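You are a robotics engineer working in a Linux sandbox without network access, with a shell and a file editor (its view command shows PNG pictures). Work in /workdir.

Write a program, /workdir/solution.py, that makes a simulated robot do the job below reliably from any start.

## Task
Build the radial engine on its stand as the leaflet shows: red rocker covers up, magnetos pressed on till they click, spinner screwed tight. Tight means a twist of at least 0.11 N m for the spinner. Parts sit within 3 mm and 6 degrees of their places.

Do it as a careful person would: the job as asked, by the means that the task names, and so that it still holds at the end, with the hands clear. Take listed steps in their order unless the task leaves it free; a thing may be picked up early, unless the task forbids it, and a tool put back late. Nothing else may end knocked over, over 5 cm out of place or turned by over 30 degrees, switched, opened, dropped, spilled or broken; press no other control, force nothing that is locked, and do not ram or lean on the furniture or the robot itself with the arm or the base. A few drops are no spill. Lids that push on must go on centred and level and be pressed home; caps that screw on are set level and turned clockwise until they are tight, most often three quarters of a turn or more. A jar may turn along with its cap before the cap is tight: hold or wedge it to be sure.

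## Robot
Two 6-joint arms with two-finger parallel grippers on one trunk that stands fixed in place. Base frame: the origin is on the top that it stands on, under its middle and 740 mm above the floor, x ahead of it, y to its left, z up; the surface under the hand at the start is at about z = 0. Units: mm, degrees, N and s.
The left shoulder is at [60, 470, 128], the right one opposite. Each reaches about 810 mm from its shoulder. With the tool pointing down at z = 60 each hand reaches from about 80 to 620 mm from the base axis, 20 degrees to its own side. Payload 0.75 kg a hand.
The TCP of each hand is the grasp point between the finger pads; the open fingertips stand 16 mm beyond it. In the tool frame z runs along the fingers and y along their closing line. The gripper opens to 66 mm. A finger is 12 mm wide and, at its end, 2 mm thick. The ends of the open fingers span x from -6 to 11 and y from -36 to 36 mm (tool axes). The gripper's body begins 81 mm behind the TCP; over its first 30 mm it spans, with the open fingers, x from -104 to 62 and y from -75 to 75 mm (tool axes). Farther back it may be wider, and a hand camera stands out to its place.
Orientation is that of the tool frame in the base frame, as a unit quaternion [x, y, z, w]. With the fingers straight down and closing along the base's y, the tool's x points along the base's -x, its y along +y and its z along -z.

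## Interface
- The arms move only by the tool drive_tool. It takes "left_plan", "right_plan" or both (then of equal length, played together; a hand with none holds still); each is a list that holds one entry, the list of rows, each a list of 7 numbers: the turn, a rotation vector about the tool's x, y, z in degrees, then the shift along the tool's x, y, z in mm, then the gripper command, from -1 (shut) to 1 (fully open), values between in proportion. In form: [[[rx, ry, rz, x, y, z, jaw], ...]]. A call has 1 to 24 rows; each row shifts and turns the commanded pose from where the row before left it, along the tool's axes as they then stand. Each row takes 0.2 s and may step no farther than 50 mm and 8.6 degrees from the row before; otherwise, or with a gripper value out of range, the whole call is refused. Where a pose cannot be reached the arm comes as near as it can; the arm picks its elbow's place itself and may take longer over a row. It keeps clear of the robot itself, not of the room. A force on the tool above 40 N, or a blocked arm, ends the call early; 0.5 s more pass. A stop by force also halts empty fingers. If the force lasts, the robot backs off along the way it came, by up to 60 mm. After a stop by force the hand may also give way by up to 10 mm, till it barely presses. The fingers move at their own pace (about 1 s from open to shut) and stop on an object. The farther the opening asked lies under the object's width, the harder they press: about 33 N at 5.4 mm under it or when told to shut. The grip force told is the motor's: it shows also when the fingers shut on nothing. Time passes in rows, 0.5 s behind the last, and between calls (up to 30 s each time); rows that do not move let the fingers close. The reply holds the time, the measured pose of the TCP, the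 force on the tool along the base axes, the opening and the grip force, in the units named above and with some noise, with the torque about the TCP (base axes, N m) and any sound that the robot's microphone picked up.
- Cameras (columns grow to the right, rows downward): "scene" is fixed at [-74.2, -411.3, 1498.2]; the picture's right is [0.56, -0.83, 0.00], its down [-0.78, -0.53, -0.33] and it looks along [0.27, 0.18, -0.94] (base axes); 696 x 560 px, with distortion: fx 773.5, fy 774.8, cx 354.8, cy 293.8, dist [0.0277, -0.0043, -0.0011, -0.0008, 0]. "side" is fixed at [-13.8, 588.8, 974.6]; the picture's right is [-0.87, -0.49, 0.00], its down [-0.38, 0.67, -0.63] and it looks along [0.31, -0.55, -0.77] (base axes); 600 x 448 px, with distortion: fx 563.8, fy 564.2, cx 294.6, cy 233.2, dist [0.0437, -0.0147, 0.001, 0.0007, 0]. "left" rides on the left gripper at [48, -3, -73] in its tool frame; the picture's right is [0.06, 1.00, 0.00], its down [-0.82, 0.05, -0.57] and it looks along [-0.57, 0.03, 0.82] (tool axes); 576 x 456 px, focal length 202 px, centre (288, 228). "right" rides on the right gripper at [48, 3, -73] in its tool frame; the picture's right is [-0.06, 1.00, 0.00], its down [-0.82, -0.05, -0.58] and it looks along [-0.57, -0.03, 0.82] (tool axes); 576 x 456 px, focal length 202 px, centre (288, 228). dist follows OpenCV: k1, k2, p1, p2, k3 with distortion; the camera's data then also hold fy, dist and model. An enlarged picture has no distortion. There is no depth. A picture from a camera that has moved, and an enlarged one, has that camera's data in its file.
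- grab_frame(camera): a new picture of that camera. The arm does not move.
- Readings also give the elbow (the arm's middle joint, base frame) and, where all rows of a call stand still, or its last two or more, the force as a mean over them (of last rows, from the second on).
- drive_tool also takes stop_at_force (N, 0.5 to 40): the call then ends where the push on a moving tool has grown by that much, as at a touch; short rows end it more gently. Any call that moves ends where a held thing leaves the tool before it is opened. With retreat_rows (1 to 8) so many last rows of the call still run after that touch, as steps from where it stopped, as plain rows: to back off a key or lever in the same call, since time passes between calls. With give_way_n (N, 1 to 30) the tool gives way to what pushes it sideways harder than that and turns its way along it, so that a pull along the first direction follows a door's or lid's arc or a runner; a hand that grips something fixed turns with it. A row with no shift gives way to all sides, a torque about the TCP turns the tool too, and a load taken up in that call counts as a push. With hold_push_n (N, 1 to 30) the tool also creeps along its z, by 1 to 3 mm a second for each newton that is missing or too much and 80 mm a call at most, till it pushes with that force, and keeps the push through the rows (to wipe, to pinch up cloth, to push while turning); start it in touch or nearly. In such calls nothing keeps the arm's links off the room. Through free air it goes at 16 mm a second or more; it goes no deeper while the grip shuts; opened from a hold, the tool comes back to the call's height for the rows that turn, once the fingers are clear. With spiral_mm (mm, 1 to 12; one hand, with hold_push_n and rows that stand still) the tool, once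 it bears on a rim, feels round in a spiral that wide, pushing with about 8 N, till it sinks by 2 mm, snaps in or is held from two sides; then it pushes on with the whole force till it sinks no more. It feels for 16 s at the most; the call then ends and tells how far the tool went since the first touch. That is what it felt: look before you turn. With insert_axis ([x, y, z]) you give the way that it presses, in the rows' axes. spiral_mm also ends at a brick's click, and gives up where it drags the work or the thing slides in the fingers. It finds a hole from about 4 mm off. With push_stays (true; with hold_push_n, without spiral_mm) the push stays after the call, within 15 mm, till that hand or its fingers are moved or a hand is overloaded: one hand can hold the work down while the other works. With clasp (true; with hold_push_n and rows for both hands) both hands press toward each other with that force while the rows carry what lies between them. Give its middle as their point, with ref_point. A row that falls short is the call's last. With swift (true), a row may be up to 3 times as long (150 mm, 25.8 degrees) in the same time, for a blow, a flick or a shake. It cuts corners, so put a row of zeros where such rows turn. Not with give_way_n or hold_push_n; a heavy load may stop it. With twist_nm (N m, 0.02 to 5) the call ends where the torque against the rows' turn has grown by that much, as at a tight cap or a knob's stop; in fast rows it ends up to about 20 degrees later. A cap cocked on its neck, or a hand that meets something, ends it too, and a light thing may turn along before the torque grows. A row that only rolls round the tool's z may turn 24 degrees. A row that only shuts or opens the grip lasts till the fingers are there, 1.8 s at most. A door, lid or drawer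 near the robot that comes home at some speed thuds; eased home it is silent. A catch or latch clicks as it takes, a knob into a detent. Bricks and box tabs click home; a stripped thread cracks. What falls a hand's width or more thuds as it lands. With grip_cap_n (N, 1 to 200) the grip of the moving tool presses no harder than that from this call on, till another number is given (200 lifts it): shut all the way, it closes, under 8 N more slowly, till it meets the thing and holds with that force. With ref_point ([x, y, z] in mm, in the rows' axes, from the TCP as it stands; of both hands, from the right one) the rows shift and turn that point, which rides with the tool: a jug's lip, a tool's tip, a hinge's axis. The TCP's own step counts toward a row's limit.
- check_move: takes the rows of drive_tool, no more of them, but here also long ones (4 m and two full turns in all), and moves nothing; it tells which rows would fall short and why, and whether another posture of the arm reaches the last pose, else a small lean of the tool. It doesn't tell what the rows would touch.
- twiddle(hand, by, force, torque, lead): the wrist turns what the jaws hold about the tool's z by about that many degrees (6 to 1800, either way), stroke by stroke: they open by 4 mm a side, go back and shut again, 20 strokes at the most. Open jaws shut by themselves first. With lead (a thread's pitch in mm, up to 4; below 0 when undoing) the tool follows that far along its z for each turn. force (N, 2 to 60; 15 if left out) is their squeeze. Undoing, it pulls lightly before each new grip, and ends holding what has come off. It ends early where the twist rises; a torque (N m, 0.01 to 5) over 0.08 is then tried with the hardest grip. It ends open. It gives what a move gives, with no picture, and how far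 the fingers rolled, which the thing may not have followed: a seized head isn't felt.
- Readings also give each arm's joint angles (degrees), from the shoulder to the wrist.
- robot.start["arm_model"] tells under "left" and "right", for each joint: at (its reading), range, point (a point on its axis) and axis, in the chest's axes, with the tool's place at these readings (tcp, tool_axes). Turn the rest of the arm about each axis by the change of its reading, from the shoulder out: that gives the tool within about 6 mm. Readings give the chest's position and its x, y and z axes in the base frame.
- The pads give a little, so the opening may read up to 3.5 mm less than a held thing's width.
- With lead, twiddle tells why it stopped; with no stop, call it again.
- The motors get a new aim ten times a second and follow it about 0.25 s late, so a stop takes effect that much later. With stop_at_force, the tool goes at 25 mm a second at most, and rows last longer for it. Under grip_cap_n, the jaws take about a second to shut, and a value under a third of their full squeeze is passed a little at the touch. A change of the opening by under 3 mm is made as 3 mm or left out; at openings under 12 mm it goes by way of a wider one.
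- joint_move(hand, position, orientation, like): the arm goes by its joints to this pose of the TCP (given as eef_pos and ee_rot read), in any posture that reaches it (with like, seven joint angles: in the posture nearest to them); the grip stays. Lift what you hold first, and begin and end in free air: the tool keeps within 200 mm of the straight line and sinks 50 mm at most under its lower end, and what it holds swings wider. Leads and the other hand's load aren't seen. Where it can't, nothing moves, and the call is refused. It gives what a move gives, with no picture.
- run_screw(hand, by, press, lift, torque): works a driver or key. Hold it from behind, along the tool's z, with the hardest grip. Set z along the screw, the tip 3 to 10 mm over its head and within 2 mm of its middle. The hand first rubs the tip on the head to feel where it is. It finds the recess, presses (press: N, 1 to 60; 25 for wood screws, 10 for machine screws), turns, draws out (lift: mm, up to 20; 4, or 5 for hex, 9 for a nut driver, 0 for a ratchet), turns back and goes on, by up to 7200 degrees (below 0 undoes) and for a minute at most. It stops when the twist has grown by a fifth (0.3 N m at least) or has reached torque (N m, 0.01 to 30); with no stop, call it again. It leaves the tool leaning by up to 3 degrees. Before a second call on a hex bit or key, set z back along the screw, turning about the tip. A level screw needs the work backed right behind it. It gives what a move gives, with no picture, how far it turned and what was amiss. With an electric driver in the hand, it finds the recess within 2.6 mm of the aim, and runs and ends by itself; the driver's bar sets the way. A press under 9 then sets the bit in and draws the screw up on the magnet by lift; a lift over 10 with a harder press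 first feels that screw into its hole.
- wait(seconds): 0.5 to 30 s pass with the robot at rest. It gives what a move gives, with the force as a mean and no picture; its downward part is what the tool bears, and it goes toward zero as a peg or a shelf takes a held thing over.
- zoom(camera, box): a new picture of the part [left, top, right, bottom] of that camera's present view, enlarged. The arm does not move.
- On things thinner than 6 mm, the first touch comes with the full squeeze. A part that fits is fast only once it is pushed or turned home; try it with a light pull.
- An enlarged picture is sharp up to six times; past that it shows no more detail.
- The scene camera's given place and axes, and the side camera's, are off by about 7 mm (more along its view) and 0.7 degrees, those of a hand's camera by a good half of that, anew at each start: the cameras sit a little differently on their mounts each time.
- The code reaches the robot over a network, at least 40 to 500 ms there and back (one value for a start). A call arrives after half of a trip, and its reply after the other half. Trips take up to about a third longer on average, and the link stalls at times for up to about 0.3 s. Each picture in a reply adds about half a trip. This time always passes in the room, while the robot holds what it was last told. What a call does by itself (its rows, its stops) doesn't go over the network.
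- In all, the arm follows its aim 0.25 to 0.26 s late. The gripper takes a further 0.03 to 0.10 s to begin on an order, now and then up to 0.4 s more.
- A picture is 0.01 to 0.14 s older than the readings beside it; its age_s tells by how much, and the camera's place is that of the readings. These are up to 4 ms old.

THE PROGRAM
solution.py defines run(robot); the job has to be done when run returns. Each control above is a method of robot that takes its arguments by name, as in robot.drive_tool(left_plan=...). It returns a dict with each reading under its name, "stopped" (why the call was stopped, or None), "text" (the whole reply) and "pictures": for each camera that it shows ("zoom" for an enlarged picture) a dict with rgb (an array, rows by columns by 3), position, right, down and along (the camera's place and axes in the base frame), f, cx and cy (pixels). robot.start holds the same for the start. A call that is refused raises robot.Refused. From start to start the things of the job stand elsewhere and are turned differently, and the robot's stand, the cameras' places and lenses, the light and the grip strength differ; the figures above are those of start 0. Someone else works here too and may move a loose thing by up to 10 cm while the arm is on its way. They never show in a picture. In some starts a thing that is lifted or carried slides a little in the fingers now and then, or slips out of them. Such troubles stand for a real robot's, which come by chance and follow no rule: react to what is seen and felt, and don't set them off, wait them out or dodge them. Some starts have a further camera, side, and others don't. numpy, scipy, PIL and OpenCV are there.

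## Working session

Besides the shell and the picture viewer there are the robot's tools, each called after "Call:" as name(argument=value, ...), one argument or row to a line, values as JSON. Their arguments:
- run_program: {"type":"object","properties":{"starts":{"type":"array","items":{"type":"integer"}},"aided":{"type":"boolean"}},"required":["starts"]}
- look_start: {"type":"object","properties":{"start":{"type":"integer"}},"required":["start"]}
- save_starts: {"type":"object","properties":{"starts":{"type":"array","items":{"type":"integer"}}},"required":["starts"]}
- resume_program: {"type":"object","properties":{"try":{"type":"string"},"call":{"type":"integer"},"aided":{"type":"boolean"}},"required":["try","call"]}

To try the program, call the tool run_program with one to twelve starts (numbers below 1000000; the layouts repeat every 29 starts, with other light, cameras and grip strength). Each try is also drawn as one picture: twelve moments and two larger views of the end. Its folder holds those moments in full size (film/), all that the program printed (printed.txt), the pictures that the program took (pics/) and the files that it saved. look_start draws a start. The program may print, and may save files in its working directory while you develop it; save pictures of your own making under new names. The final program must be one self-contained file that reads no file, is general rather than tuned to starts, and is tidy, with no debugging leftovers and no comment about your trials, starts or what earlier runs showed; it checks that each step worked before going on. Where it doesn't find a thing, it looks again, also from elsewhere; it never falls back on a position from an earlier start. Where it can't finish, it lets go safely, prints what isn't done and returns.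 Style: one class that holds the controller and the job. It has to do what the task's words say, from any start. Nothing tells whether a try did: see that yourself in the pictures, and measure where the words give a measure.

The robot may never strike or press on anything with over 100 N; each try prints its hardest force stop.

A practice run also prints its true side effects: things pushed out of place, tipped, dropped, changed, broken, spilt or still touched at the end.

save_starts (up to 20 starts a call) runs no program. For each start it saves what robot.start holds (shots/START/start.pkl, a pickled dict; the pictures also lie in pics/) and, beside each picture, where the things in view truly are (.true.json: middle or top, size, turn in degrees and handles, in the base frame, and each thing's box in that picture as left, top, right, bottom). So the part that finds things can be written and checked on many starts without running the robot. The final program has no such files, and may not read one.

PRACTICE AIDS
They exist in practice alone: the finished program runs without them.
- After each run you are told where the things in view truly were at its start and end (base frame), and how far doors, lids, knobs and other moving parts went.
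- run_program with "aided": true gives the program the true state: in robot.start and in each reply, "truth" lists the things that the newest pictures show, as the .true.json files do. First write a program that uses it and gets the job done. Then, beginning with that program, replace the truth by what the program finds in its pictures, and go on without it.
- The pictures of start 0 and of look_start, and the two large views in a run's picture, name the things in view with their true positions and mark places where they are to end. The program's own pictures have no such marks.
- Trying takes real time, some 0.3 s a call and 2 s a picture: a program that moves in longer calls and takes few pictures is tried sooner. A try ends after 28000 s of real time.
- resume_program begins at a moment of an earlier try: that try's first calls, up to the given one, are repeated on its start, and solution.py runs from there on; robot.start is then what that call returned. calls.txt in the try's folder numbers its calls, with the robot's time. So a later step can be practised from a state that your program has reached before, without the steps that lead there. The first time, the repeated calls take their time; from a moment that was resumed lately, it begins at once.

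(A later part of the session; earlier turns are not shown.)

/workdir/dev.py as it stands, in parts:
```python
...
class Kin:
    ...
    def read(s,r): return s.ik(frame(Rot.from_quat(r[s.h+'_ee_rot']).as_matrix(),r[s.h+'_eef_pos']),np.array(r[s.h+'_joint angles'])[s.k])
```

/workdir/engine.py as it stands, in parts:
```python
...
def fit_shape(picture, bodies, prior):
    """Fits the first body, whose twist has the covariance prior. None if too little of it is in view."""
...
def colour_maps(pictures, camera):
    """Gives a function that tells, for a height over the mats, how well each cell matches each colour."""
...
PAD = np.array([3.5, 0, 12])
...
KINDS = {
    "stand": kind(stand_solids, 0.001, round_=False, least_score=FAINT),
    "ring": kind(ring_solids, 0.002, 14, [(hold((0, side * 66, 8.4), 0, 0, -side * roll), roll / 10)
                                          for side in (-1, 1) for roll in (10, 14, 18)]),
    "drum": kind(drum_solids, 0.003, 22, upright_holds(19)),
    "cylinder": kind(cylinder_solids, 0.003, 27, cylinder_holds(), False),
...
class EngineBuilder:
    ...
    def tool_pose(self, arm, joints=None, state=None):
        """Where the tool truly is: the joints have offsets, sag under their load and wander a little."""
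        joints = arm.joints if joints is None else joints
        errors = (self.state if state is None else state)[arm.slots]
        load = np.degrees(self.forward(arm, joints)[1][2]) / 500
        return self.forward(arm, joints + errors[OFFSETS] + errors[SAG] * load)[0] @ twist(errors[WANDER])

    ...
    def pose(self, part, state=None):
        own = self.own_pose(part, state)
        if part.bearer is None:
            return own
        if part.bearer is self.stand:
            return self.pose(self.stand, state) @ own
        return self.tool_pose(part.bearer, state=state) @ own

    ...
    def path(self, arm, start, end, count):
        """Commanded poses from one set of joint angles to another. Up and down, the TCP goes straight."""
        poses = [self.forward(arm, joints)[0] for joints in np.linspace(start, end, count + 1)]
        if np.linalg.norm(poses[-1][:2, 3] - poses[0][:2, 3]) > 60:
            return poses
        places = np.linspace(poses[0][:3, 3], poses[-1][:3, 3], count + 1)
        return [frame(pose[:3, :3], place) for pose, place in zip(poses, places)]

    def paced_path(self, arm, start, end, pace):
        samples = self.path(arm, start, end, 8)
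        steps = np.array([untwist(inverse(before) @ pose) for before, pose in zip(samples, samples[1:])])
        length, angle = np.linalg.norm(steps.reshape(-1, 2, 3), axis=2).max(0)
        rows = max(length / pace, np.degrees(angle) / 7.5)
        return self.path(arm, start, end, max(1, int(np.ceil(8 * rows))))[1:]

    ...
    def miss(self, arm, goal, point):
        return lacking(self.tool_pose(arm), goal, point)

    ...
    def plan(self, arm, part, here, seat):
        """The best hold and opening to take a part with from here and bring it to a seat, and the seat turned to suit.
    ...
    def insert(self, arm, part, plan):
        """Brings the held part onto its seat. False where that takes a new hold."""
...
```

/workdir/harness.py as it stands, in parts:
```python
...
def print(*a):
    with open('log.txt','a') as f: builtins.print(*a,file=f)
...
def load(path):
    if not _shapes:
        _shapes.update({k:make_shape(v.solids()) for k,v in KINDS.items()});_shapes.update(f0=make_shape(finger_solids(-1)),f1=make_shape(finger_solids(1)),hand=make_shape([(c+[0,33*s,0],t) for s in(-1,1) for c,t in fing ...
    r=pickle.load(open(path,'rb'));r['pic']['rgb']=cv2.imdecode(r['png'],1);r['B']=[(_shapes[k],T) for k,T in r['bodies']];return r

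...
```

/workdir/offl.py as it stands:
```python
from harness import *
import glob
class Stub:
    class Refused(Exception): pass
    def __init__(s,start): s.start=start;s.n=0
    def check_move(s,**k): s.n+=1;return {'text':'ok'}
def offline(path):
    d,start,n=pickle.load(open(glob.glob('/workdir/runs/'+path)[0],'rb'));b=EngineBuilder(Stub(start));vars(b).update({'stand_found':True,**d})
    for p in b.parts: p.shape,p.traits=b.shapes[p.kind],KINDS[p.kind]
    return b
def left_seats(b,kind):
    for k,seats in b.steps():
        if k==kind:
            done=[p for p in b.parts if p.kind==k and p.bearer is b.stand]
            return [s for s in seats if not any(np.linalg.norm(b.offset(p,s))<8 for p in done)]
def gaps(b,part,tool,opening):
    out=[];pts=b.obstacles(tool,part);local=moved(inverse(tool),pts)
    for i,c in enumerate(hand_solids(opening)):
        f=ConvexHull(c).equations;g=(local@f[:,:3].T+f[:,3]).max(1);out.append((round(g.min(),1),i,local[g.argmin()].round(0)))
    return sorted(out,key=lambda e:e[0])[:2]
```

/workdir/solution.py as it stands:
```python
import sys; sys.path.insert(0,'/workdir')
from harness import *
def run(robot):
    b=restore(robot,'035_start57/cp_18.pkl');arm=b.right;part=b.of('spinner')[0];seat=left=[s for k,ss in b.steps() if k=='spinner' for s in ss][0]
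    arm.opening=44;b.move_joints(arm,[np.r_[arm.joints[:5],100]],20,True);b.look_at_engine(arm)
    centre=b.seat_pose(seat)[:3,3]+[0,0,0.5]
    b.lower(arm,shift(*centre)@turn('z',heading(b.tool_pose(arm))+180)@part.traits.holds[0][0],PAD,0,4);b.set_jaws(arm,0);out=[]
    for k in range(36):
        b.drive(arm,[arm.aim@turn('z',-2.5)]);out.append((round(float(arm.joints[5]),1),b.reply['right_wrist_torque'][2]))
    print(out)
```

```bash
cd /workdir && cat > /tmp/eq.py <<'EOF'
import sys,glob,pickle,importlib.util
sys.path.insert(0,'/workdir')
from offl import *
spec=importlib.util.spec_from_file_location('old','/tmp/engine_before.py');O=importlib.util.module_from_spec(spec);spec.loader.exec_module(O)
import engine as N
real_fit=N.fit_shape
# fits
fs=sorted(glob.glob('/workdir/runs/035_start49/fits/*.pkl'))[5:200:25]
for f in fs:
    r=load(f)
    a=O.fit_shape(dict(r['pic']),r['B'],r['prior']);b=real_fit(dict(r['pic']),r['B'],r['prior'])
    print(r['kind'],None if a is None else (np.abs(a.twist-b.twist).max(),a.score-b.score))
# colour maps
pics,cam=pickle.load(open(sorted(glob.glob('/workdir/runs/035_start49/view_*.pkl'))[1],'rb'))
for p in pics: p['rgb']=cv2.imdecode(p['png'],1)
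a,b=O.colour_maps(pics,cam)(8),N.colour_maps(pics,cam)(8)
print({k:float(np.abs(a[k]-b[k]).max()) for k in a})
# plan/move
b=offline('035_start49/cp_3.pkl')
o=O.EngineBuilder(b.robot);d={k:v for k,v in vars(b).items()};vars(o).update(d)
parts=[p for p in b.parts if p.kind=='cylinder' and p.bearer is None];seats=left_seats(b,'cylinder')
b.tried=o.tried=[b.pose(parts[0])@KINDS['cylinder'].holds[0][0]]*3
for p in parts[:3]:
    x,y=b.plan(b.right,p,b.pose(p),seats[0]),o.plan(o.right,p,o.pose(p),seats[0])
    print(x and (x.cost-y.cost,np.abs(x.grip-y.grip).max()))
q0=b.right.joints;q1=q0+[20,-10,5,3,-8,40]
print(np.abs(np.array(b.paced_path(b.right,q0,q1,30))-np.array(o.paced_path(o.right,q0,q1,30))).max())
q1=q0+[1,-3,5,3,-8,4]
print(np.abs(np.array(b.paced_path(b.right,q0,q1,4))-np.array(o.paced_path(o.right,q0,q1,4))).max())
g=b.tool_pose(b.right,q1);print(b.miss(b.right,g,PAD)-o.miss(o.right,g,PAD))
EOF
python /tmp/eq.py && cp engine.py solution.py && python - <<'EOF'
import ast
t=ast.parse(open('/workdir/solution.py').read())
print([n.name for n in t.body if isinstance(n,ast.ClassDef)], 'open(' in open('/workdir/solution.py').read())
EOF
```

```text
stand (np.float64(0.0), 0.0)
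nose (np.float64(0.0), 0.0)
ring (np.float64(0.0), 0.0)
drum (np.float64(0.0), 0.0)
cylinder (np.float64(0.0), 0.0)
cylinder (np.float64(0.0), 0.0)
stand (np.float64(0.0), 0.0)
cylinder (np.float64(0.0), 0.0)
{'ground': 0.0, 'silver': 0.0, 'grey': 0.0, 'black': 0.0, 'red': 0.0, 'blue': 0.0, 'brown': 0.0, 'gold': 0.0}
(np.float64(0.0), np.float64(0.0))
(np.float64(0.0), np.float64(0.0))
(np.float64(0.0), np.float64(0.0))
0.0
0.0
[0. 0. 0. 0. 0. 0.]
['Stuck', 'EngineBuilder'] False
```

Call:
run_program(
  starts=[61,62,63,64,65,66,67,68,69,89],
  aided=false,
)

```text
start 61: the program ran to its end; ended at 1608 s after 1186 calls; force stops 0; side effects: none; picture: runs/040_start61/film.png
truly, at the start (base frame, mm): engine stand middle [410.0, -207.0, 75.0], turned -65.0 degrees; exhaust ring middle [294.0, -409.0, 15.0], turned -96.0 degrees; cam drum middle [294.0, -409.0, 20.0], turned -96.0 degrees; engine cylinder middle [174.0, -34.0, 24.0], turned -68.0 degrees; engine cylinder middle [139.0, 53.0, 24.0], turned -68.0 degrees; engine cylinder middle [235.0, -9.0, 24.0], turned -68.0 degrees; engine cylinder middle [200.0, 78.0, 24.0], turned -68.0 degrees; engine cylinder middle [296.0, 16.0, 24.0], turned -68.0 degrees; engine cylinder middle [261.0, 103.0, 24.0], turned -68.0 degrees; engine cylinder middle [358.0, 41.0, 24.0], turned -68.0 degrees; front crankcase middle [445.0, -403.0, 23.0], turned -96.0 degrees; planet gear middle [326.0, -541.0, 14.0], turned -96.0 degrees; planet gear middle [373.0, -546.0, 14.0], turned -96.0 degrees; planet gear middle [421.0, -551.0, 14.0], turned -96.0 degrees; sun gear middle [469.0, -556.0, 19.0], turned -96.0 degrees; nose case middle [332.0, 134.0, 24.0], turned -68.0 degrees
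truly, at the end (base frame, mm): engine stand middle [410.0, -207.0, 75.0], turned -66.0 degrees; exhaust ring middle [410.0, -207.0, 41.0], turned 170.0 degrees; cam drum middle [409.0, -207.0, 58.0], turned 48.0 degrees; engine cylinder middle [424.0, -150.0, 64.0], turned 77.0 degrees; engine cylinder middle [462.0, -235.0, 64.0], turned -27.0 degrees; engine cylinder middle [464.0, -183.0, 64.0], turned 24.0 degrees; engine cylinder middle [421.0, -266.0, 64.0], turned -80.0 degrees; engine cylinder middle [374.0, -160.0, 64.0], turned 127.0 degrees; engine cylinder middle [371.0, -252.0, 64.0], turned -131.0 degrees; engine cylinder middle [350.0, -205.0, 64.0], turned 178.0 degrees; front crankcase middle [408.0, -208.0, 85.0], turned -66.0 degrees; planet gear middle [425.0, -200.0, 94.0], turned -148.0 degrees; planet gear middle [395.0, -197.0, 94.0], turned 132.0 degrees; planet gear middle [407.0, -225.0, 94.0], turned -126.0 degrees; sun gear middle [410.0, -207.0, 99.0], turned -153.0 degrees; nose case middle [410.0, -207.0, 104.0], turned 78.0 degrees
Trying again: a pose is out of reach.
The engine is built.

start 62: the program crashed; ended at 131 s after 102 calls; force stops 0; side effects: radial exhaust is still touched; picture: runs/040_start62/film.png
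truly, at the start (base frame, mm): engine stand middle [406.0, -173.0, 75.0], turned -88.0 degrees; exhaust ring middle [275.0, -421.0, 15.0], turned -91.0 degrees; cam drum middle [275.0, -421.0, 20.0], turned -91.0 degrees; engine cylinder middle [216.0, -8.0, 24.0], turned -80.0 degrees; engine cylinder middle [200.0, 85.0, 24.0], turned -80.0 degrees; engine cylinder middle [281.0, 3.0, 24.0], turned -80.0 degrees; engine cylinder middle [265.0, 96.0, 24.0], turned -80.0 degrees; engine cylinder middle [346.0, 14.0, 24.0], turned -80.0 degrees; engine cylinder middle [330.0, 107.0, 24.0], turned -80.0 degrees; engine cylinder middle [411.0, 25.0, 24.0], turned -80.0 degrees; front crankcase middle [426.0, -401.0, 23.0], turned -91.0 degrees; planet gear middle [320.0, -549.0, 14.0], turned -91.0 degrees; planet gear middle [368.0, -550.0, 14.0], turned -91.0 degrees; planet gear middle [416.0, -551.0, 14.0], turned -91.0 degrees; sun gear middle [464.0, -551.0, 19.0], turned -91.0 degrees; nose case middle [407.0, 121.0, 24.0], turned -80.0 degrees
truly, at the end (base frame, mm): engine stand middle [406.0, -173.0, 75.0], turned -88.0 degrees; exhaust ring middle [393.0, -246.0, 66.0], turned 58.0 degrees; cam drum middle [275.0, -421.0, 20.0], turned -91.0 degrees; engine cylinder middle [216.0, -8.0, 24.0], turned -80.0 degrees; engine cylinder middle [200.0, 85.0, 24.0], turned -80.0 degrees; engine cylinder middle [281.0, 3.0, 24.0], turned -80.0 degrees; engine cylinder middle [265.0, 96.0, 24.0], turned -80.0 degrees; engine cylinder middle [346.0, 14.0, 24.0], turned -80.0 degrees; engine cylinder middle [330.0, 107.0, 24.0], turned -80.0 degrees; engine cylinder middle [411.0, 25.0, 24.0], turned -80.0 degrees; front crankcase middle [426.0, -401.0, 23.0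], turned -91.0 degrees; planet gear middle [320.0, -549.0, 14.0], turned -91.0 degrees; planet gear middle [368.0, -550.0, 14.0], turned -91.0 degrees; planet gear middle [416.0, -551.0, 14.0], turned -91.0 degrees; sun gear middle [464.0, -551.0, 19.0], turned -91.0 degrees; nose case middle [407.0, 121.0, 24.0], turned -80.0 degrees
Trying again: the ring slipped out of the fingers.
Trying again: the ring does not go on in this hold.
Traceback (most recent call last):
  File "solution.py", line 1626, in run
    EngineBuilder(robot).build()
    ~~~~~~~~~~~~~~~~~~~~~~~~~~^^
  File "solution.py", line 1614, in build
    seats = self.persist(functools.partial(self.fit_one, kind, seats), 7)
  File "solution.py", line 1575, in persist
    self.free_hands()
    ~~~~~~~~~~~~~~~^^
  File "solution.py", line 1567, in free_hands
    self.lay_back(arm, arm.held)
    ~~~~~~~~~~~~~^^^^^^^^^^^^^^^
  File "solution.py", line 1326, in lay_back
    spot = home @ turn("z", spin)
           ~~~~~^~~~~~~~~~~~~~~~~
ValueError: matmul: Input operand 0 does not have enough dimensions (has 0, gufunc core with signature (n?,k),(k,m?)->(n?,m?) requires 1)

start 63: the program ran to its end; ended at 1266 s after 1180 calls; force stops 0; side effects: none; picture: runs/040_start63/film.png
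truly, at the start (base frame, mm): engine stand middle [376.0, -210.0, 75.0], turned -92.0 degrees; exhaust ring middle [270.0, -379.0, 15.0], turned -91.0 degrees; cam drum middle [270.0, -379.0, 20.0], turned -91.0 degrees; engine cylinder middle [131.0, -38.0, 24.0], turned -94.0 degrees; engine cylinder middle [138.0, 56.0, 24.0], turned -94.0 degrees; engine cylinder middle [197.0, -43.0, 24.0], turned -94.0 degrees; engine cylinder middle [204.0, 51.0, 24.0], turned -94.0 degrees; engine cylinder middle [263.0, -48.0, 24.0], turned -94.0 degrees; engine cylinder middle [270.0, 46.0, 24.0], turned -94.0 degrees; engine cylinder middle [329.0, -53.0, 24.0], turned -94.0 degrees; front crankcase middle [420.0, -360.0, 23.0], turned -91.0 degrees; planet gear middle [313.0, -508.0, 14.0], turned -91.0 degrees; planet gear middle [361.0, -509.0, 14.0], turned -91.0 degrees; planet gear middle [409.0, -510.0, 14.0], turned -91.0 degrees; sun gear middle [457.0, -511.0, 19.0], turned -91.0 degrees; nose case middle [348.0, 41.0, 24.0], turned -94.0 degrees
truly, at the end (base frame, mm): engine stand middle [376.0, -210.0, 75.0], turned -92.0 degrees; exhaust ring middle [376.0, -210.0, 41.0], turned -49.0 degrees; cam drum middle [376.0, -210.0, 58.0], turned -139.0 degrees; engine cylinder middle [436.0, -212.0, 64.0], turned -2.0 degrees; engine cylinder middle [412.0, -258.0, 64.0], turned -54.0 degrees; engine cylinder middle [365.0, -151.0, 64.0], turned 101.0 degrees; engine cylinder middle [324.0, -182.0, 64.0], turned 152.0 degrees; engine cylinder middle [415.0, -165.0, 64.0], turned 49.0 degrees; engine cylinder middle [361.0, -267.0, 64.0], turned -105.0 degrees; engine cylinder middle [322.0, -233.0, 64.0], turned -157.0 degrees; front crankcase middle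 [374.0, -210.0, 85.0], turned -92.0 degrees; planet gear middle [394.0, -210.0, 94.0], turned -100.0 degrees; planet gear middle [368.0, -194.0, 94.0], turned 32.0 degrees; planet gear middle [367.0, -225.0, 94.0], turned -41.0 degrees; sun gear middle [376.0, -210.0, 99.0], turned -147.0 degrees; nose case middle [377.0, -210.0, 104.0], turned 81.0 degrees
Trying again: the cylinder is not where it was.
The engine is built.

start 64: the program ran to its end; ended at 1320 s after 1075 calls; force stops 0; side effects: none; picture: runs/040_start64/film.png
truly, at the start (base frame, mm): engine stand middle [361.0, -208.0, 75.0], turned -73.0 degrees; exhaust ring middle [267.0, -399.0, 15.0], turned -99.0 degrees; cam drum middle [267.0, -399.0, 20.0], turned -99.0 degrees; engine cylinder middle [215.0, 2.0, 24.0], turned -104.0 degrees; engine cylinder middle [238.0, 93.0, 24.0], turned -104.0 degrees; engine cylinder middle [278.0, -15.0, 24.0], turned -104.0 degrees; engine cylinder middle [302.0, 76.0, 24.0], turned -104.0 degrees; engine cylinder middle [342.0, -31.0, 24.0], turned -104.0 degrees; engine cylinder middle [366.0, 60.0, 24.0], turned -104.0 degrees; engine cylinder middle [406.0, -48.0, 24.0], turned -104.0 degrees; front crankcase middle [418.0, -401.0, 23.0], turned -99.0 degrees; planet gear middle [292.0, -533.0, 14.0], turned -99.0 degrees; planet gear middle [340.0, -540.0, 14.0], turned -99.0 degrees; planet gear middle [387.0, -548.0, 14.0], turned -99.0 degrees; sun gear middle [435.0, -555.0, 19.0], turned -99.0 degrees; nose case middle [442.0, 42.0, 24.0], turned -104.0 degrees
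truly, at the end (base frame, mm): engine stand middle [361.0, -209.0, 75.0], turned -73.0 degrees; exhaust ring middle [361.0, -209.0, 41.0], turned -35.0 degrees; cam drum middle [361.0, -209.0, 58.0], turned -73.0 degrees; engine cylinder middle [418.0, -191.0, 64.0], turned 17.0 degrees; engine cylinder middle [410.0, -242.0, 64.0], turned -34.0 degrees; engine cylinder middle [383.0, -153.0, 64.0], turned 69.0 degrees; engine cylinder middle [331.0, -157.0, 64.0], turned 120.0 degrees; engine cylinder middle [318.0, -249.0, 64.0], turned -137.0 degrees; engine cylinder middle [365.0, -268.0, 64.0], turned -86.0 degrees; engine cylinder middle [302.0, -199.0, 64.0], turned 171.0 degrees; front crankcase middle [359.0, -209.0, 85.0], turned -73.0 degrees; planet gear middle [377.0, -204.0, 94.0], turned -171.0 degrees; planet gear middle [348.0, -197.0, 94.0], turned 147.0 degrees; planet gear middle [356.0, -226.0, 94.0], turned -112.0 degrees; sun gear middle [361.0, -208.0, 99.0], turned -80.0 degrees; nose case middle [361.0, -209.0, 104.0], turned 62.0 degrees
Trying again: the cylinder is not where it was.
Trying again: the nose does not sit well.
Trying again: the nose is not where it was.
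Trying again: no nose is to be found.
Trying again: no nose is to be found.
Trying again: no nose is to be found.
Trying again: no nose is to be found.
Giving up: no nose is to be found. Not done: nose, propeller, spinner.

start 65: the program ran to its end; ended at 980 s after 827 calls; force stops 0; side effects: none; picture: runs/040_start65/film.png
truly, at the start (base frame, mm): engine stand middle [395.0, -183.0, 75.0], turned -104.0 degrees; exhaust ring middle [261.0, -408.0, 15.0], turned -91.0 degrees; cam drum middle [261.0, -408.0, 20.0], turned -91.0 degrees; engine cylinder middle [201.0, 38.0, 24.0], turned -102.0 degrees; engine cylinder middle [220.0, 130.0, 24.0], turned -102.0 degrees; engine cylinder middle [265.0, 24.0, 24.0], turned -102.0 degrees; engine cylinder middle [285.0, 116.0, 24.0], turned -102.0 degrees; engine cylinder middle [330.0, 11.0, 24.0], turned -102.0 degrees; engine cylinder middle [349.0, 103.0, 24.0], turned -102.0 degrees; engine cylinder middle [395.0, -3.0, 24.0], turned -102.0 degrees; front crankcase middle [411.0, -389.0, 23.0], turned -91.0 degrees; planet gear middle [304.0, -537.0, 14.0], turned -91.0 degrees; planet gear middle [352.0, -538.0, 14.0], turned -91.0 degrees; planet gear middle [400.0, -539.0, 14.0], turned -91.0 degrees; sun gear middle [448.0, -540.0, 19.0], turned -91.0 degrees; nose case middle [426.0, 88.0, 24.0], turned -102.0 degrees
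truly, at the end (base frame, mm): engine stand middle [395.0, -183.0, 75.0], turned -104.0 degrees; exhaust ring middle [395.0, -183.0, 41.0], turned 0.0 degrees; cam drum middle [396.0, -183.0, 58.0], turned 180.0 degrees; engine cylinder middle [453.0, -198.0, 64.0], turned -14.0 degrees; engine cylinder middle [368.0, -236.0, 64.0], turned -117.0 degrees; engine cylinder middle [396.0, -124.0, 64.0], turned 89.0 degrees; engine cylinder middle [337.0, -195.0, 64.0], turned -169.0 degrees; engine cylinder middle [442.0, -147.0, 64.0], turned 38.0 degrees; engine cylinder middle [350.0, -145.0, 64.0], turned 140.0 degrees; engine cylinder middle [420.0, -237.0, 64.0], turned -66.0 degrees; front crankcase middle [393.0, -183.0, 85.0], turned -104.0 degrees; planet gear middle [412.0, -187.0, 94.0], turned 173.0 degrees; planet gear middle [390.0, -166.0, 94.0], turned 113.0 degrees; planet gear middle [383.0, -196.0, 94.0], turned -126.0 degrees; sun gear middle [395.0, -183.0, 99.0], turned -124.0 degrees; nose case middle [361.0, 91.0, 24.0], turned -102.0 degrees
Trying again: the stand is not where it was.
Trying again: the nose is not where it was.
Trying again: a way is out of reach.
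Trying again: a way is out of reach.
Trying again: a way is out of reach.
Trying again: a way is out of reach.
Giving up: a way is out of reach. Not done: nose, propeller, spinner.

start 66: the program ran to its end; ended at 1735 s after 1233 calls; force stops 0; side effects: none; picture: runs/040_start66/film.png
truly, at the start (base frame, mm): engine stand middle [393.0, -192.0, 75.0], turned -82.0 degrees; exhaust ring middle [256.0, -431.0, 15.0], turned -91.0 degrees; cam drum middle [256.0, -431.0, 20.0], turned -91.0 degrees; engine cylinder middle [207.0, 34.0, 24.0], turned -99.0 degrees; engine cylinder middle [222.0, 127.0, 24.0], turned -99.0 degrees; engine cylinder middle [272.0, 24.0, 24.0], turned -99.0 degrees; engine cylinder middle [287.0, 116.0, 24.0], turned -99.0 degrees; engine cylinder middle [337.0, 13.0, 24.0], turned -99.0 degrees; engine cylinder middle [352.0, 106.0, 24.0], turned -99.0 degrees; engine cylinder middle [402.0, 3.0, 24.0], turned -99.0 degrees; front crankcase middle [406.0, -411.0, 23.0], turned -91.0 degrees; planet gear middle [300.0, -559.0, 14.0], turned -91.0 degrees; planet gear middle [348.0, -560.0, 14.0], turned -91.0 degrees; planet gear middle [396.0, -561.0, 14.0], turned -91.0 degrees; sun gear middle [444.0, -561.0, 19.0], turned -91.0 degrees; nose case middle [429.0, 95.0, 24.0], turned -99.0 degrees
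truly, at the end (base frame, mm): engine stand middle [394.0, -190.0, 75.0], turned -82.0 degrees; exhaust ring middle [394.0, -190.0, 41.0], turned 145.0 degrees; cam drum middle [394.0, -190.0, 58.0], turned -95.0 degrees; engine cylinder middle [425.0, -139.0, 64.0], turned 59.0 degrees; engine cylinder middle [338.0, -172.0, 64.0], turned 162.0 degrees; engine cylinder middle [453.0, -182.0, 64.0], turned 8.0 degrees; engine cylinder middle [389.0, -250.0, 64.0], turned -95.0 degrees; engine cylinder middle [373.0, -135.0, 64.0], turned 111.0 degrees; engine cylinder middle [345.0, -223.0, 64.0], turned -146.0 degrees; engine cylinder middle [437.0, -231.0, 64.0], turned -44.0 degrees; front crankcase middle [393.0, -191.0, 85.0], turned -82.0 degrees; planet gear middle [413.0, -188.0, 94.0], turned 30.0 degrees; planet gear middle [384.0, -176.0, 94.0], turned 136.0 degrees; planet gear middle [388.0, -207.0, 94.0], turned -98.0 degrees; sun gear middle [395.0, -190.0, 99.0], turned 71.0 degrees; nose case middle [395.0, -190.0, 104.0], turned 166.0 degrees
The engine is built.

start 67: the program ran to its end; ended at 1715 s after 1410 calls; force stops 0; side effects: none; picture: runs/040_start67/film.png
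truly, at the start (base frame, mm): engine stand middle [337.0, -198.0, 75.0], turned -118.0 degrees; exhaust ring middle [295.0, -399.0, 15.0], turned -93.0 degrees; cam drum middle [295.0, -399.0, 20.0], turned -93.0 degrees; engine cylinder middle [199.0, 59.0, 24.0], turned -106.0 degrees; engine cylinder middle [226.0, 149.0, 24.0], turned -106.0 degrees; engine cylinder middle [263.0, 41.0, 24.0], turned -106.0 degrees; engine cylinder middle [289.0, 131.0, 24.0], turned -106.0 degrees; engine cylinder middle [326.0, 22.0, 24.0], turned -106.0 degrees; engine cylinder middle [352.0, 113.0, 24.0], turned -106.0 degrees; engine cylinder middle [390.0, 4.0, 24.0], turned -106.0 degrees; front crankcase middle [446.0, -386.0, 23.0], turned -93.0 degrees; planet gear middle [333.0, -530.0, 14.0], turned -93.0 degrees; planet gear middle [381.0, -532.0, 14.0], turned -93.0 degrees; planet gear middle [429.0, -535.0, 14.0], turned -93.0 degrees; sun gear middle [476.0, -538.0, 19.0], turned -93.0 degrees; nose case middle [428.0, 92.0, 24.0], turned -106.0 degrees
truly, at the end (base frame, mm): engine stand middle [337.0, -198.0, 75.0], turned -118.0 degrees; exhaust ring middle [337.0, -198.0, 41.0], turned -32.0 degrees; cam drum middle [338.0, -198.0, 58.0], turned 164.0 degrees; engine cylinder middle [390.0, -226.0, 64.0], turned -28.0 degrees; engine cylinder middle [299.0, -243.0, 64.0], turned -131.0 degrees; engine cylinder middle [392.0, -174.0, 64.0], turned 23.0 degrees; engine cylinder middle [278.0, -196.0, 64.0], turned 178.0 degrees; engine cylinder middle [353.0, -141.0, 64.0], turned 75.0 degrees; engine cylinder middle [302.0, -150.0, 64.0], turned 126.0 degrees; engine cylinder middle [349.0, -256.0, 64.0], turned -79.0 degrees; front crankcase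 middle [335.0, -197.0, 85.0], turned -119.0 degrees; planet gear middle [337.0, -180.0, 94.0], turned 72.0 degrees; planet gear middle [352.0, -207.0, 94.0], turned 143.0 degrees; planet gear middle [322.0, -208.0, 94.0], turned -158.0 degrees; sun gear middle [338.0, -198.0, 99.0], turned -10.0 degrees; nose case middle [337.0, -198.0, 104.0], turned 110.0 degrees
Trying again: the stand is not where it was.
Trying again: the stand is not where it was.
Trying again: the stand is not where it was.
Trying again: the stand is not where it was.
Trying again: the stand is not where it was.
Trying again: the stand is not where it was.
The engine is built.

start 68: the program ran to its end; ended at 1396 s after 1201 calls; force stops 0; side effects: none; picture: runs/040_start68/film.png
truly, at the start (base frame, mm): engine stand middle [351.0, -211.0, 75.0], turned -74.0 degrees; exhaust ring middle [294.0, -395.0, 15.0], turned -93.0 degrees; cam drum middle [294.0, -395.0, 20.0], turned -93.0 degrees; engine cylinder middle [211.0, 5.0, 24.0], turned -90.0 degrees; engine cylinder middle [211.0, 99.0, 24.0], turned -90.0 degrees; engine cylinder middle [277.0, 5.0, 24.0], turned -90.0 degrees; engine cylinder middle [277.0, 99.0, 24.0], turned -90.0 degrees; engine cylinder middle [343.0, 5.0, 24.0], turned -90.0 degrees; engine cylinder middle [343.0, 99.0, 24.0], turned -90.0 degrees; engine cylinder middle [409.0, 5.0, 24.0], turned -90.0 degrees; front crankcase middle [445.0, -381.0, 23.0], turned -93.0 degrees; planet gear middle [334.0, -525.0, 14.0], turned -93.0 degrees; planet gear middle [381.0, -527.0, 14.0], turned -93.0 degrees; planet gear middle [429.0, -530.0, 14.0], turned -93.0 degrees; sun gear middle [477.0, -533.0, 19.0], turned -93.0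 degrees; nose case middle [421.0, 101.0, 24.0], turned -90.0 degrees
truly, at the end (base frame, mm): engine stand middle [351.0, -211.0, 75.0], turned -74.0 degrees; exhaust ring middle [351.0, -211.0, 41.0], turned 150.0 degrees; engine cylinder middle [408.0, -195.0, 64.0], turned 15.0 degrees; engine cylinder middle [399.0, -246.0, 64.0], turned -36.0 degrees; engine cylinder middle [374.0, -156.0, 64.0], turned 67.0 degrees; engine cylinder middle [354.0, -270.0, 64.0], turned -87.0 degrees; engine cylinder middle [323.0, -158.0, 64.0], turned 119.0 degrees; engine cylinder middle [293.0, -200.0, 64.0], turned 169.0 degrees; engine cylinder middle [307.0, -250.0, 64.0], turned -139.0 degrees; front crankcase middle [349.0, -212.0, 85.0], turned -75.0 degrees; planet gear middle [339.0, -199.0, 94.0], turned 142.0 degrees; planet gear middle [347.0, -228.0, 94.0], turned -113.0 degrees; sun gear middle [351.0, -210.0, 99.0], turned 114.0 degrees; nose case middle [351.0, -211.0, 104.0], turned 165.0 degrees; propeller middle [351.0, -211.0, 128.0], turned -75.0 degrees; magneto middle [319.0, -188.0, 98.0], turned 52.0 degrees
Trying again: the stand is not where it was.
Trying again: the stand is not where it was.
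Trying again: the stand is not where it was.
Trying again: the stand is not where it was.
The engine is built.

start 69: the program ran to its end; ended at 1191 s after 1231 calls; force stops 0; side effects: none; picture: runs/040_start69/film.png
truly, at the start (base frame, mm): engine stand middle [382.0, -240.0, 75.0], turned -119.0 degrees; exhaust ring middle [266.0, -446.0, 15.0], turned -85.0 degrees; cam drum middle [266.0, -446.0, 20.0], turned -85.0 degrees; engine cylinder middle [225.0, -50.0, 24.0], turned -90.0 degrees; engine cylinder middle [225.0, 44.0, 24.0], turned -90.0 degrees; engine cylinder middle [291.0, -50.0, 24.0], turned -90.0 degrees; engine cylinder middle [291.0, 44.0, 24.0], turned -90.0 degrees; engine cylinder middle [357.0, -50.0, 24.0], turned -90.0 degrees; engine cylinder middle [357.0, 44.0, 24.0], turned -90.0 degrees; engine cylinder middle [423.0, -50.0, 24.0], turned -90.0 degrees; front crankcase middle [414.0, -411.0, 23.0], turned -85.0 degrees; planet gear middle [323.0, -569.0, 14.0], turned -85.0 degrees; planet gear middle [371.0, -565.0, 14.0], turned -85.0 degrees; planet gear middle [419.0, -561.0, 14.0], turned -85.0 degrees; sun gear middle [467.0, -557.0, 19.0], turned -85.0 degrees; nose case middle [435.0, 46.0, 24.0], turned -90.0 degrees
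truly, at the end (base frame, mm): engine stand middle [382.0, -240.0, 75.0], turned -119.0 degrees; exhaust ring middle [382.0, -240.0, 41.0], turned 67.0 degrees; cam drum middle [382.0, -239.0, 58.0], turned -171.0 degrees; engine cylinder middle [398.0, -183.0, 64.0], turned 74.0 degrees; engine cylinder middle [347.0, -192.0, 64.0], turned 126.0 degrees; engine cylinder middle [436.0, -217.0, 64.0], turned 23.0 degrees; engine cylinder middle [392.0, -298.0, 64.0], turned -80.0 degrees; engine cylinder middle [434.0, -268.0, 64.0], turned -29.0 degrees; engine cylinder middle [323.0, -237.0, 64.0], turned 177.0 degrees; engine cylinder middle [342.0, -284.0, 64.0], turned -131.0 degrees; front crankcase middle [380.0, -238.0, 85.0], turned -119.0 degrees; planet gear middle [397.0, -248.0, 94.0], turned 162.0 degrees; planet gear middle [381.0, -221.0, 94.0], turned -76.0 degrees; planet gear middle [366.0, -248.0, 94.0], turned 25.0 degrees; sun gear middle [382.0, -239.0, 99.0], turned -132.0 degrees; nose case middle [382.0, -240.0, 104.0], turned 30.0 degrees
The engine is built.

start 89: the program ran to its end; ended at 1249 s after 1110 calls; force stops 1, the hardest at 40 N; side effects: none; picture: runs/040_start89/film.png
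truly, at the start (base frame, mm): engine stand middle [324.0, -226.0, 75.0], turned -96.0 degrees; exhaust ring middle [275.0, -430.0, 15.0], turned -83.0 degrees; cam drum middle [275.0, -430.0, 20.0], turned -83.0 degrees; engine cylinder middle [218.0, -6.0, 24.0], turned -102.0 degrees; engine cylinder middle [238.0, 86.0, 24.0], turned -102.0 degrees; engine cylinder middle [282.0, -20.0, 24.0], turned -102.0 degrees; engine cylinder middle [302.0, 72.0, 24.0], turned -102.0 degrees; engine cylinder middle [346.0, -34.0, 24.0], turned -102.0 degrees; engine cylinder middle [367.0, 57.0, 24.0], turned -102.0 degrees; engine cylinder middle [411.0, -49.0, 24.0], turned -102.0 degrees; front crankcase middle [422.0, -391.0, 23.0], turned -83.0 degrees; planet gear middle [336.0, -552.0, 14.0], turned -83.0 degrees; planet gear middle [383.0, -546.0, 14.0], turned -83.0 degrees; planet gear middle [431.0, -541.0, 14.0], turned -83.0 degrees; sun gear middle [479.0, -535.0, 19.0], turned -83.0 degrees; nose case middle [443.0, 42.0, 24.0], turned -102.0 degrees
truly, at the end (base frame, mm): engine stand middle [324.0, -226.0, 75.0], turned -96.0 degrees; exhaust ring middle [324.0, -226.0, 41.0], turned -58.0 degrees; cam drum middle [324.0, -226.0, 58.0], turned -58.0 degrees; engine cylinder middle [356.0, -276.0, 64.0], turned -58.0 degrees; engine cylinder middle [269.0, -245.0, 64.0], turned -161.0 degrees; engine cylinder middle [366.0, -184.0, 64.0], turned 45.0 degrees; engine cylinder middle [383.0, -233.0, 64.0], turned -6.0 degrees; engine cylinder middle [274.0, -195.0, 64.0], turned 148.0 degrees; engine cylinder middle [318.0, -167.0, 64.0], turned 96.0 degrees; engine cylinder middle [305.0, -282.0, 64.0], turned -109.0 degrees; front crankcase middle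 [322.0, -226.0, 85.0], turned -96.0 degrees; planet gear middle [342.0, -229.0, 94.0], turned -164.0 degrees; planet gear middle [314.0, -241.0, 94.0], turned -94.0 degrees; planet gear middle [317.0, -210.0, 94.0], turned 69.0 degrees; sun gear middle [324.0, -226.0, 99.0], turned 46.0 degrees; nose case middle [324.0, -226.0, 104.0], turned 27.0 degrees
Trying again: the planet is not where it was.
The engine is built.
```

```bash
cd /workdir && ls runs | tail -12 && ls runs/040_start62 runs/040_start62/pics runs/040_start62/film && cut -c1-220 runs/040_start62/calls.txt | tail -70
```

```text
038_start49
039_start57
040_start61
040_start62
040_start63
040_start64
040_start65
040_start66
040_start67
040_start68
040_start69
040_start89
runs/040_start62:
calls.txt
film
film.png
pics
printed.txt
solution.py

runs/040_start62/film:
00_0s.png
01_14s.png
02_27s.png
03_40s.png
04_50s.png
05_61s.png
06_67s.png
07_81s.png
08_94s.png
09_108s.png
10_123s.png
11_131s.png

runs/040_start62/pics:
000_left.json
000_left.png
000_right.json
000_right.png
000_scene.json
000_scene.png
000_side.json
000_side.png
001_zoom.json
001_zoom.png
002_zoom.json
002_zoom.png
006_zoom.json
006_zoom.png
007_zoom.json
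007_zoom.png
008_zoom.json
008_zoom.png
010_zoom.json
010_zoom.png
013_zoom.json
013_zoom.png
015_zoom.json
015_zoom.png
018_zoom.json
018_zoom.png
019_zoom.json
019_zoom.png
021_zoom.json
021_zoom.png
022_zoom.json
022_zoom.png
025_zoom.json
025_zoom.png
026_zoom.json
026_zoom.png
028_zoom.json
028_zoom.png
029_zoom.json
029_zoom.png
032_zoom.json
032_zoom.png
034_zoom.json
034_zoom.png
037_zoom.json
037_zoom.png
040_zoom.json
040_zoom.png
043_zoom.json
043_zoom.png
046_zoom.json
046_zoom.png
050_zoom.json
050_zoom.png
052_zoom.json
052_zoom.png
056_zoom.json
056_zoom.png
058_zoom.json
058_zoom.png
062_zoom.json
062_zoom.png
065_zoom.json
065_zoom.png
067_zoom.json
067_zoom.png
069_zoom.json
069_zoom.png
072_zoom.json
072_zoom.png
074_zoom.json
074_zoom.png
076_zoom.json
076_zoom.png
079_zoom.json
079_zoom.png
081_zoom.json
081_zoom.png
084_zoom.json
084_zoom.png
086_zoom.json
086_zoom.png
094_zoom.json
094_zoom.png
098_zoom.json
098_zoom.png
104_zoom.json
104_zoom.png
105_zoom.json
105_zoom.png
108_zoom.json
108_zoom.png
110_zoom.json
110_zoom.png
113_zoom.json
113_zoom.png
122_zoom.json
122_zoom.png
33 42.6 s joint_move
34 42.6 s zoom
35 44.9 s drive_tool
36 45.0 s zoom
37 47.2 s drive_tool
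38 48.0 s joint_move
39 48.1 s zoom
40 50.2 s drive_tool
41 51.0 s joint_move
42 51.0 s zoom
43 53.1 s drive_tool
44 53.2 s zoom
45 55.3 s drive_tool
46 56.1 s joint_move
47 56.1 s zoom
48 58.6 s drive_tool
49 58.7 s zoom
50 61.2 s drive_tool
51 62.0 s joint_move
52 62.0 s zoom
53 67.3 s drive_tool
54 67.4 s zoom
55 69.8 s drive_tool
56 69.8 s zoom
57 71.8 s drive_tool
58 71.9 s zoom
59 74.9 s drive_tool
60 75.0 s zoom
61 76.8 s drive_tool
62 76.9 s zoom
63 79.5 s drive_tool
64 79.6 s zoom
65 81.5 s drive_tool
66 81.5 s zoom
67 83.8 s drive_tool
68 83.9 s zoom
69 88.3 s drive_tool
70 88.3 s zoom
71 89.7 s drive_tool
72 89.8 s zoom
73 91.2 s drive_tool
74 92.1 s drive_tool
75 93.1 s drive_tool
76 93.9 s drive_tool
77 94.9 s drive_tool
78 96.2 s drive_tool
79 96.3 s zoom
80 102.2 s drive_tool
81 103.7 s drive_tool
82 103.8 s zoom
83 106.4 s drive_tool
84 107.3 s drive_tool
85 108.3 s drive_tool
86 113.1 s drive_tool
87 113.2 s zoom
88 113.3 s zoom
89 116.1 s drive_tool
90 116.2 s zoom
91 121.5 s drive_tool
92 121.6 s zoom
93 123.1 s drive_tool
94 123.2 s zoom
95 124.6 s drive_tool
96 125.6 s drive_tool
97 126.5 s drive_tool
98 127.5 s drive_tool
99 128.3 s drive_tool
100 129.3 s drive_tool
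101 130.7 s drive_tool
102 130.7 s zoom
```

View /workdir/runs/040_start62/film.png

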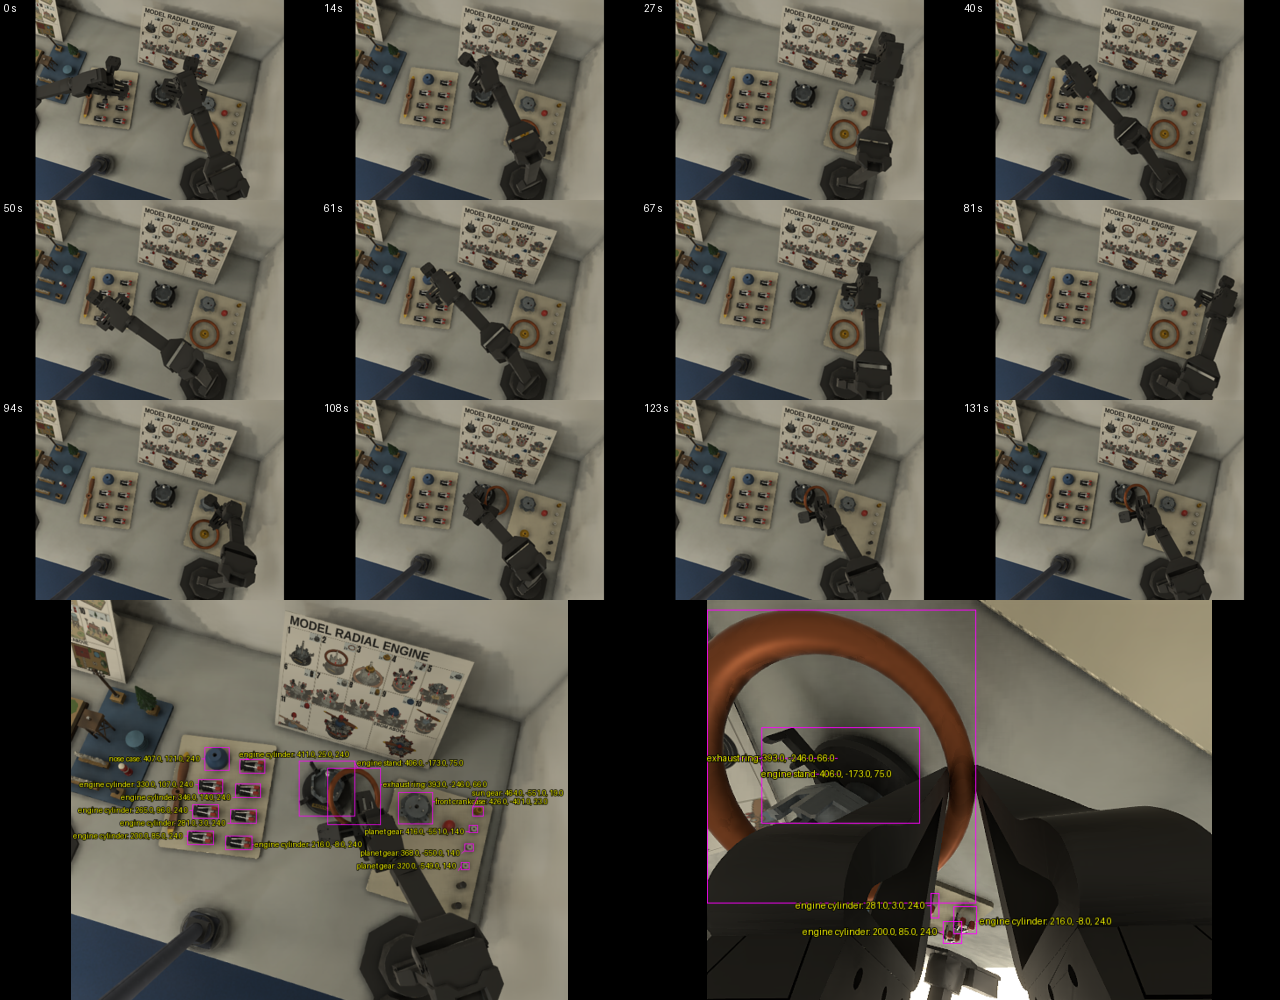

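```bash
cd /workdir && cat mont.py; cat dev_full.py; P=runs/040_start62/pics; python - <<'EOF'
import cv2,numpy as np
P='/workdir/runs/040_start62/pics/'
names=['094','098','104','105','108','110','113','122']
import glob
print([p.split('/')[-1] for p in sorted(glob.glob(P+'*_zoom.png'))][-12:])
ims=[cv2.resize(cv2.imread(P+n+'_zoom.png'),(400,317)) for n in ['084','086']+names]
ims=[np.clip(255*(i/255.)**(1/1.4),0,255).astype(np.uint8) for i in ims]
for i,n in zip(ims,['084','086']+names): cv2.putText(i,n,(5,20),0,0.7,(0,255,255),2)
ims+= [np.zeros_like(ims[0])]*2
cv2.imwrite('/workdir/v/a.png',np.vstack([np.hstack(ims[k:k+4]) for k in (0,4,8)]))
EOF
```

```text
import sys
from PIL import Image, ImageDraw
def mont(files,out,cols,scale=1.0,labels=None):
    ims=[Image.open(f).convert('RGB') if isinstance(f,str) else f for f in files]
    w=int(max(i.width for i in ims)*scale);h=int(max(i.height for i in ims)*scale)
    rows=(len(ims)+cols-1)//cols
    M=Image.new('RGB',(w*cols,h*rows))
    for k,i in enumerate(ims):
        i=i.resize((int(i.width*scale),int(i.height*scale)),Image.LANCZOS)
        d=ImageDraw.Draw(i); d.text((3,3),str(labels[k]) if labels else (files[k][-24:] if isinstance(files[k],str) else str(k)),fill=(255,255,0))
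        M.paste(i,((k%cols)*w,(k//cols)*h))
    M.save(out)
if __name__=='__main__':
    mont(sys.argv[4:],sys.argv[1],int(sys.argv[2]),float(sys.argv[3]))
import sys
sys.path.insert(0,'/workdir')
from harness import whole
def run(robot): whole(robot)
['079_zoom.png', '081_zoom.png', '084_zoom.png', '086_zoom.png', '094_zoom.png', '098_zoom.png', '104_zoom.png', '105_zoom.png', '108_zoom.png', '110_zoom.png', '113_zoom.png', '122_zoom.png']
```

View /workdir/v/a.png

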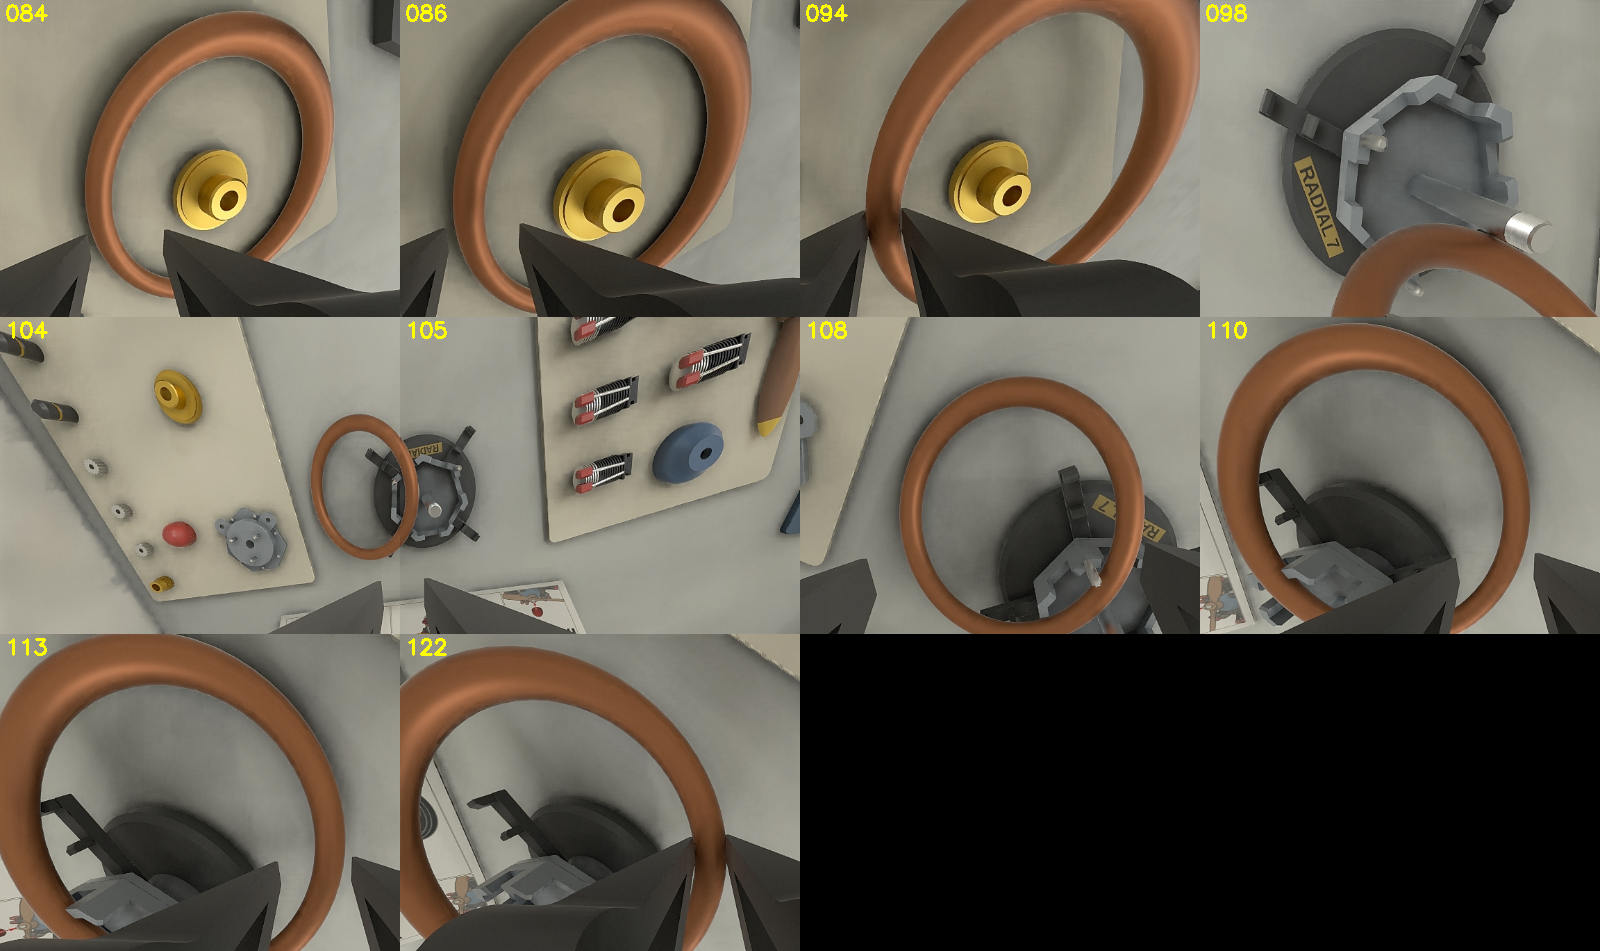

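```bash
cd /workdir && cp dev_full.py solution.py && cat log.sh && cat bl.py | head -30
```

```text
#!/bin/bash
# log.sh RUN [pattern-from] : printed text without the fits
f=$(ls -d /workdir/runs/$1*/log.txt /workdir/runs/$1*/printed.txt 2>/dev/null| head -1)
sed -n "/${2:-.}/,\$p" $f | grep -v '^  \[' | cut -c1-${W:-200}
import sys,glob,re
for f in sorted(glob.glob(f'/workdir/runs/{sys.argv[1]}*/log.txt')):
    L=open(f).read().split('\n');kind='';out=[];last=None;mode=''
    for l in L:
        if l.startswith('STEP'): kind=l.split()[2]
        elif l.startswith('PICK'): mode='pick'
        elif l.startswith('in hand'): mode='in'
        elif l.startswith('   s '): last=l
        elif l.startswith('  lower to') and l.endswith('False') and '-8.0' not in l:
            p=last.split('|');h=p[1].split()[-1];F=re.findall(r'-?[\d.]+',p[3])[2]
            if not(mode=='in' and float(h)<1.5): out.append(f'{kind[:4]}{"(pick)" if mode=="pick" else ""}@{h}/{F}N')
        elif l.startswith('slid False'): out.append('FAIL')
        elif l.startswith('left False'): out.append('BADSIT')
        elif 'went since' in l and kind!='magneto': out.append('sp')
    print(f.split('/')[-2],' '.join(out))
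```

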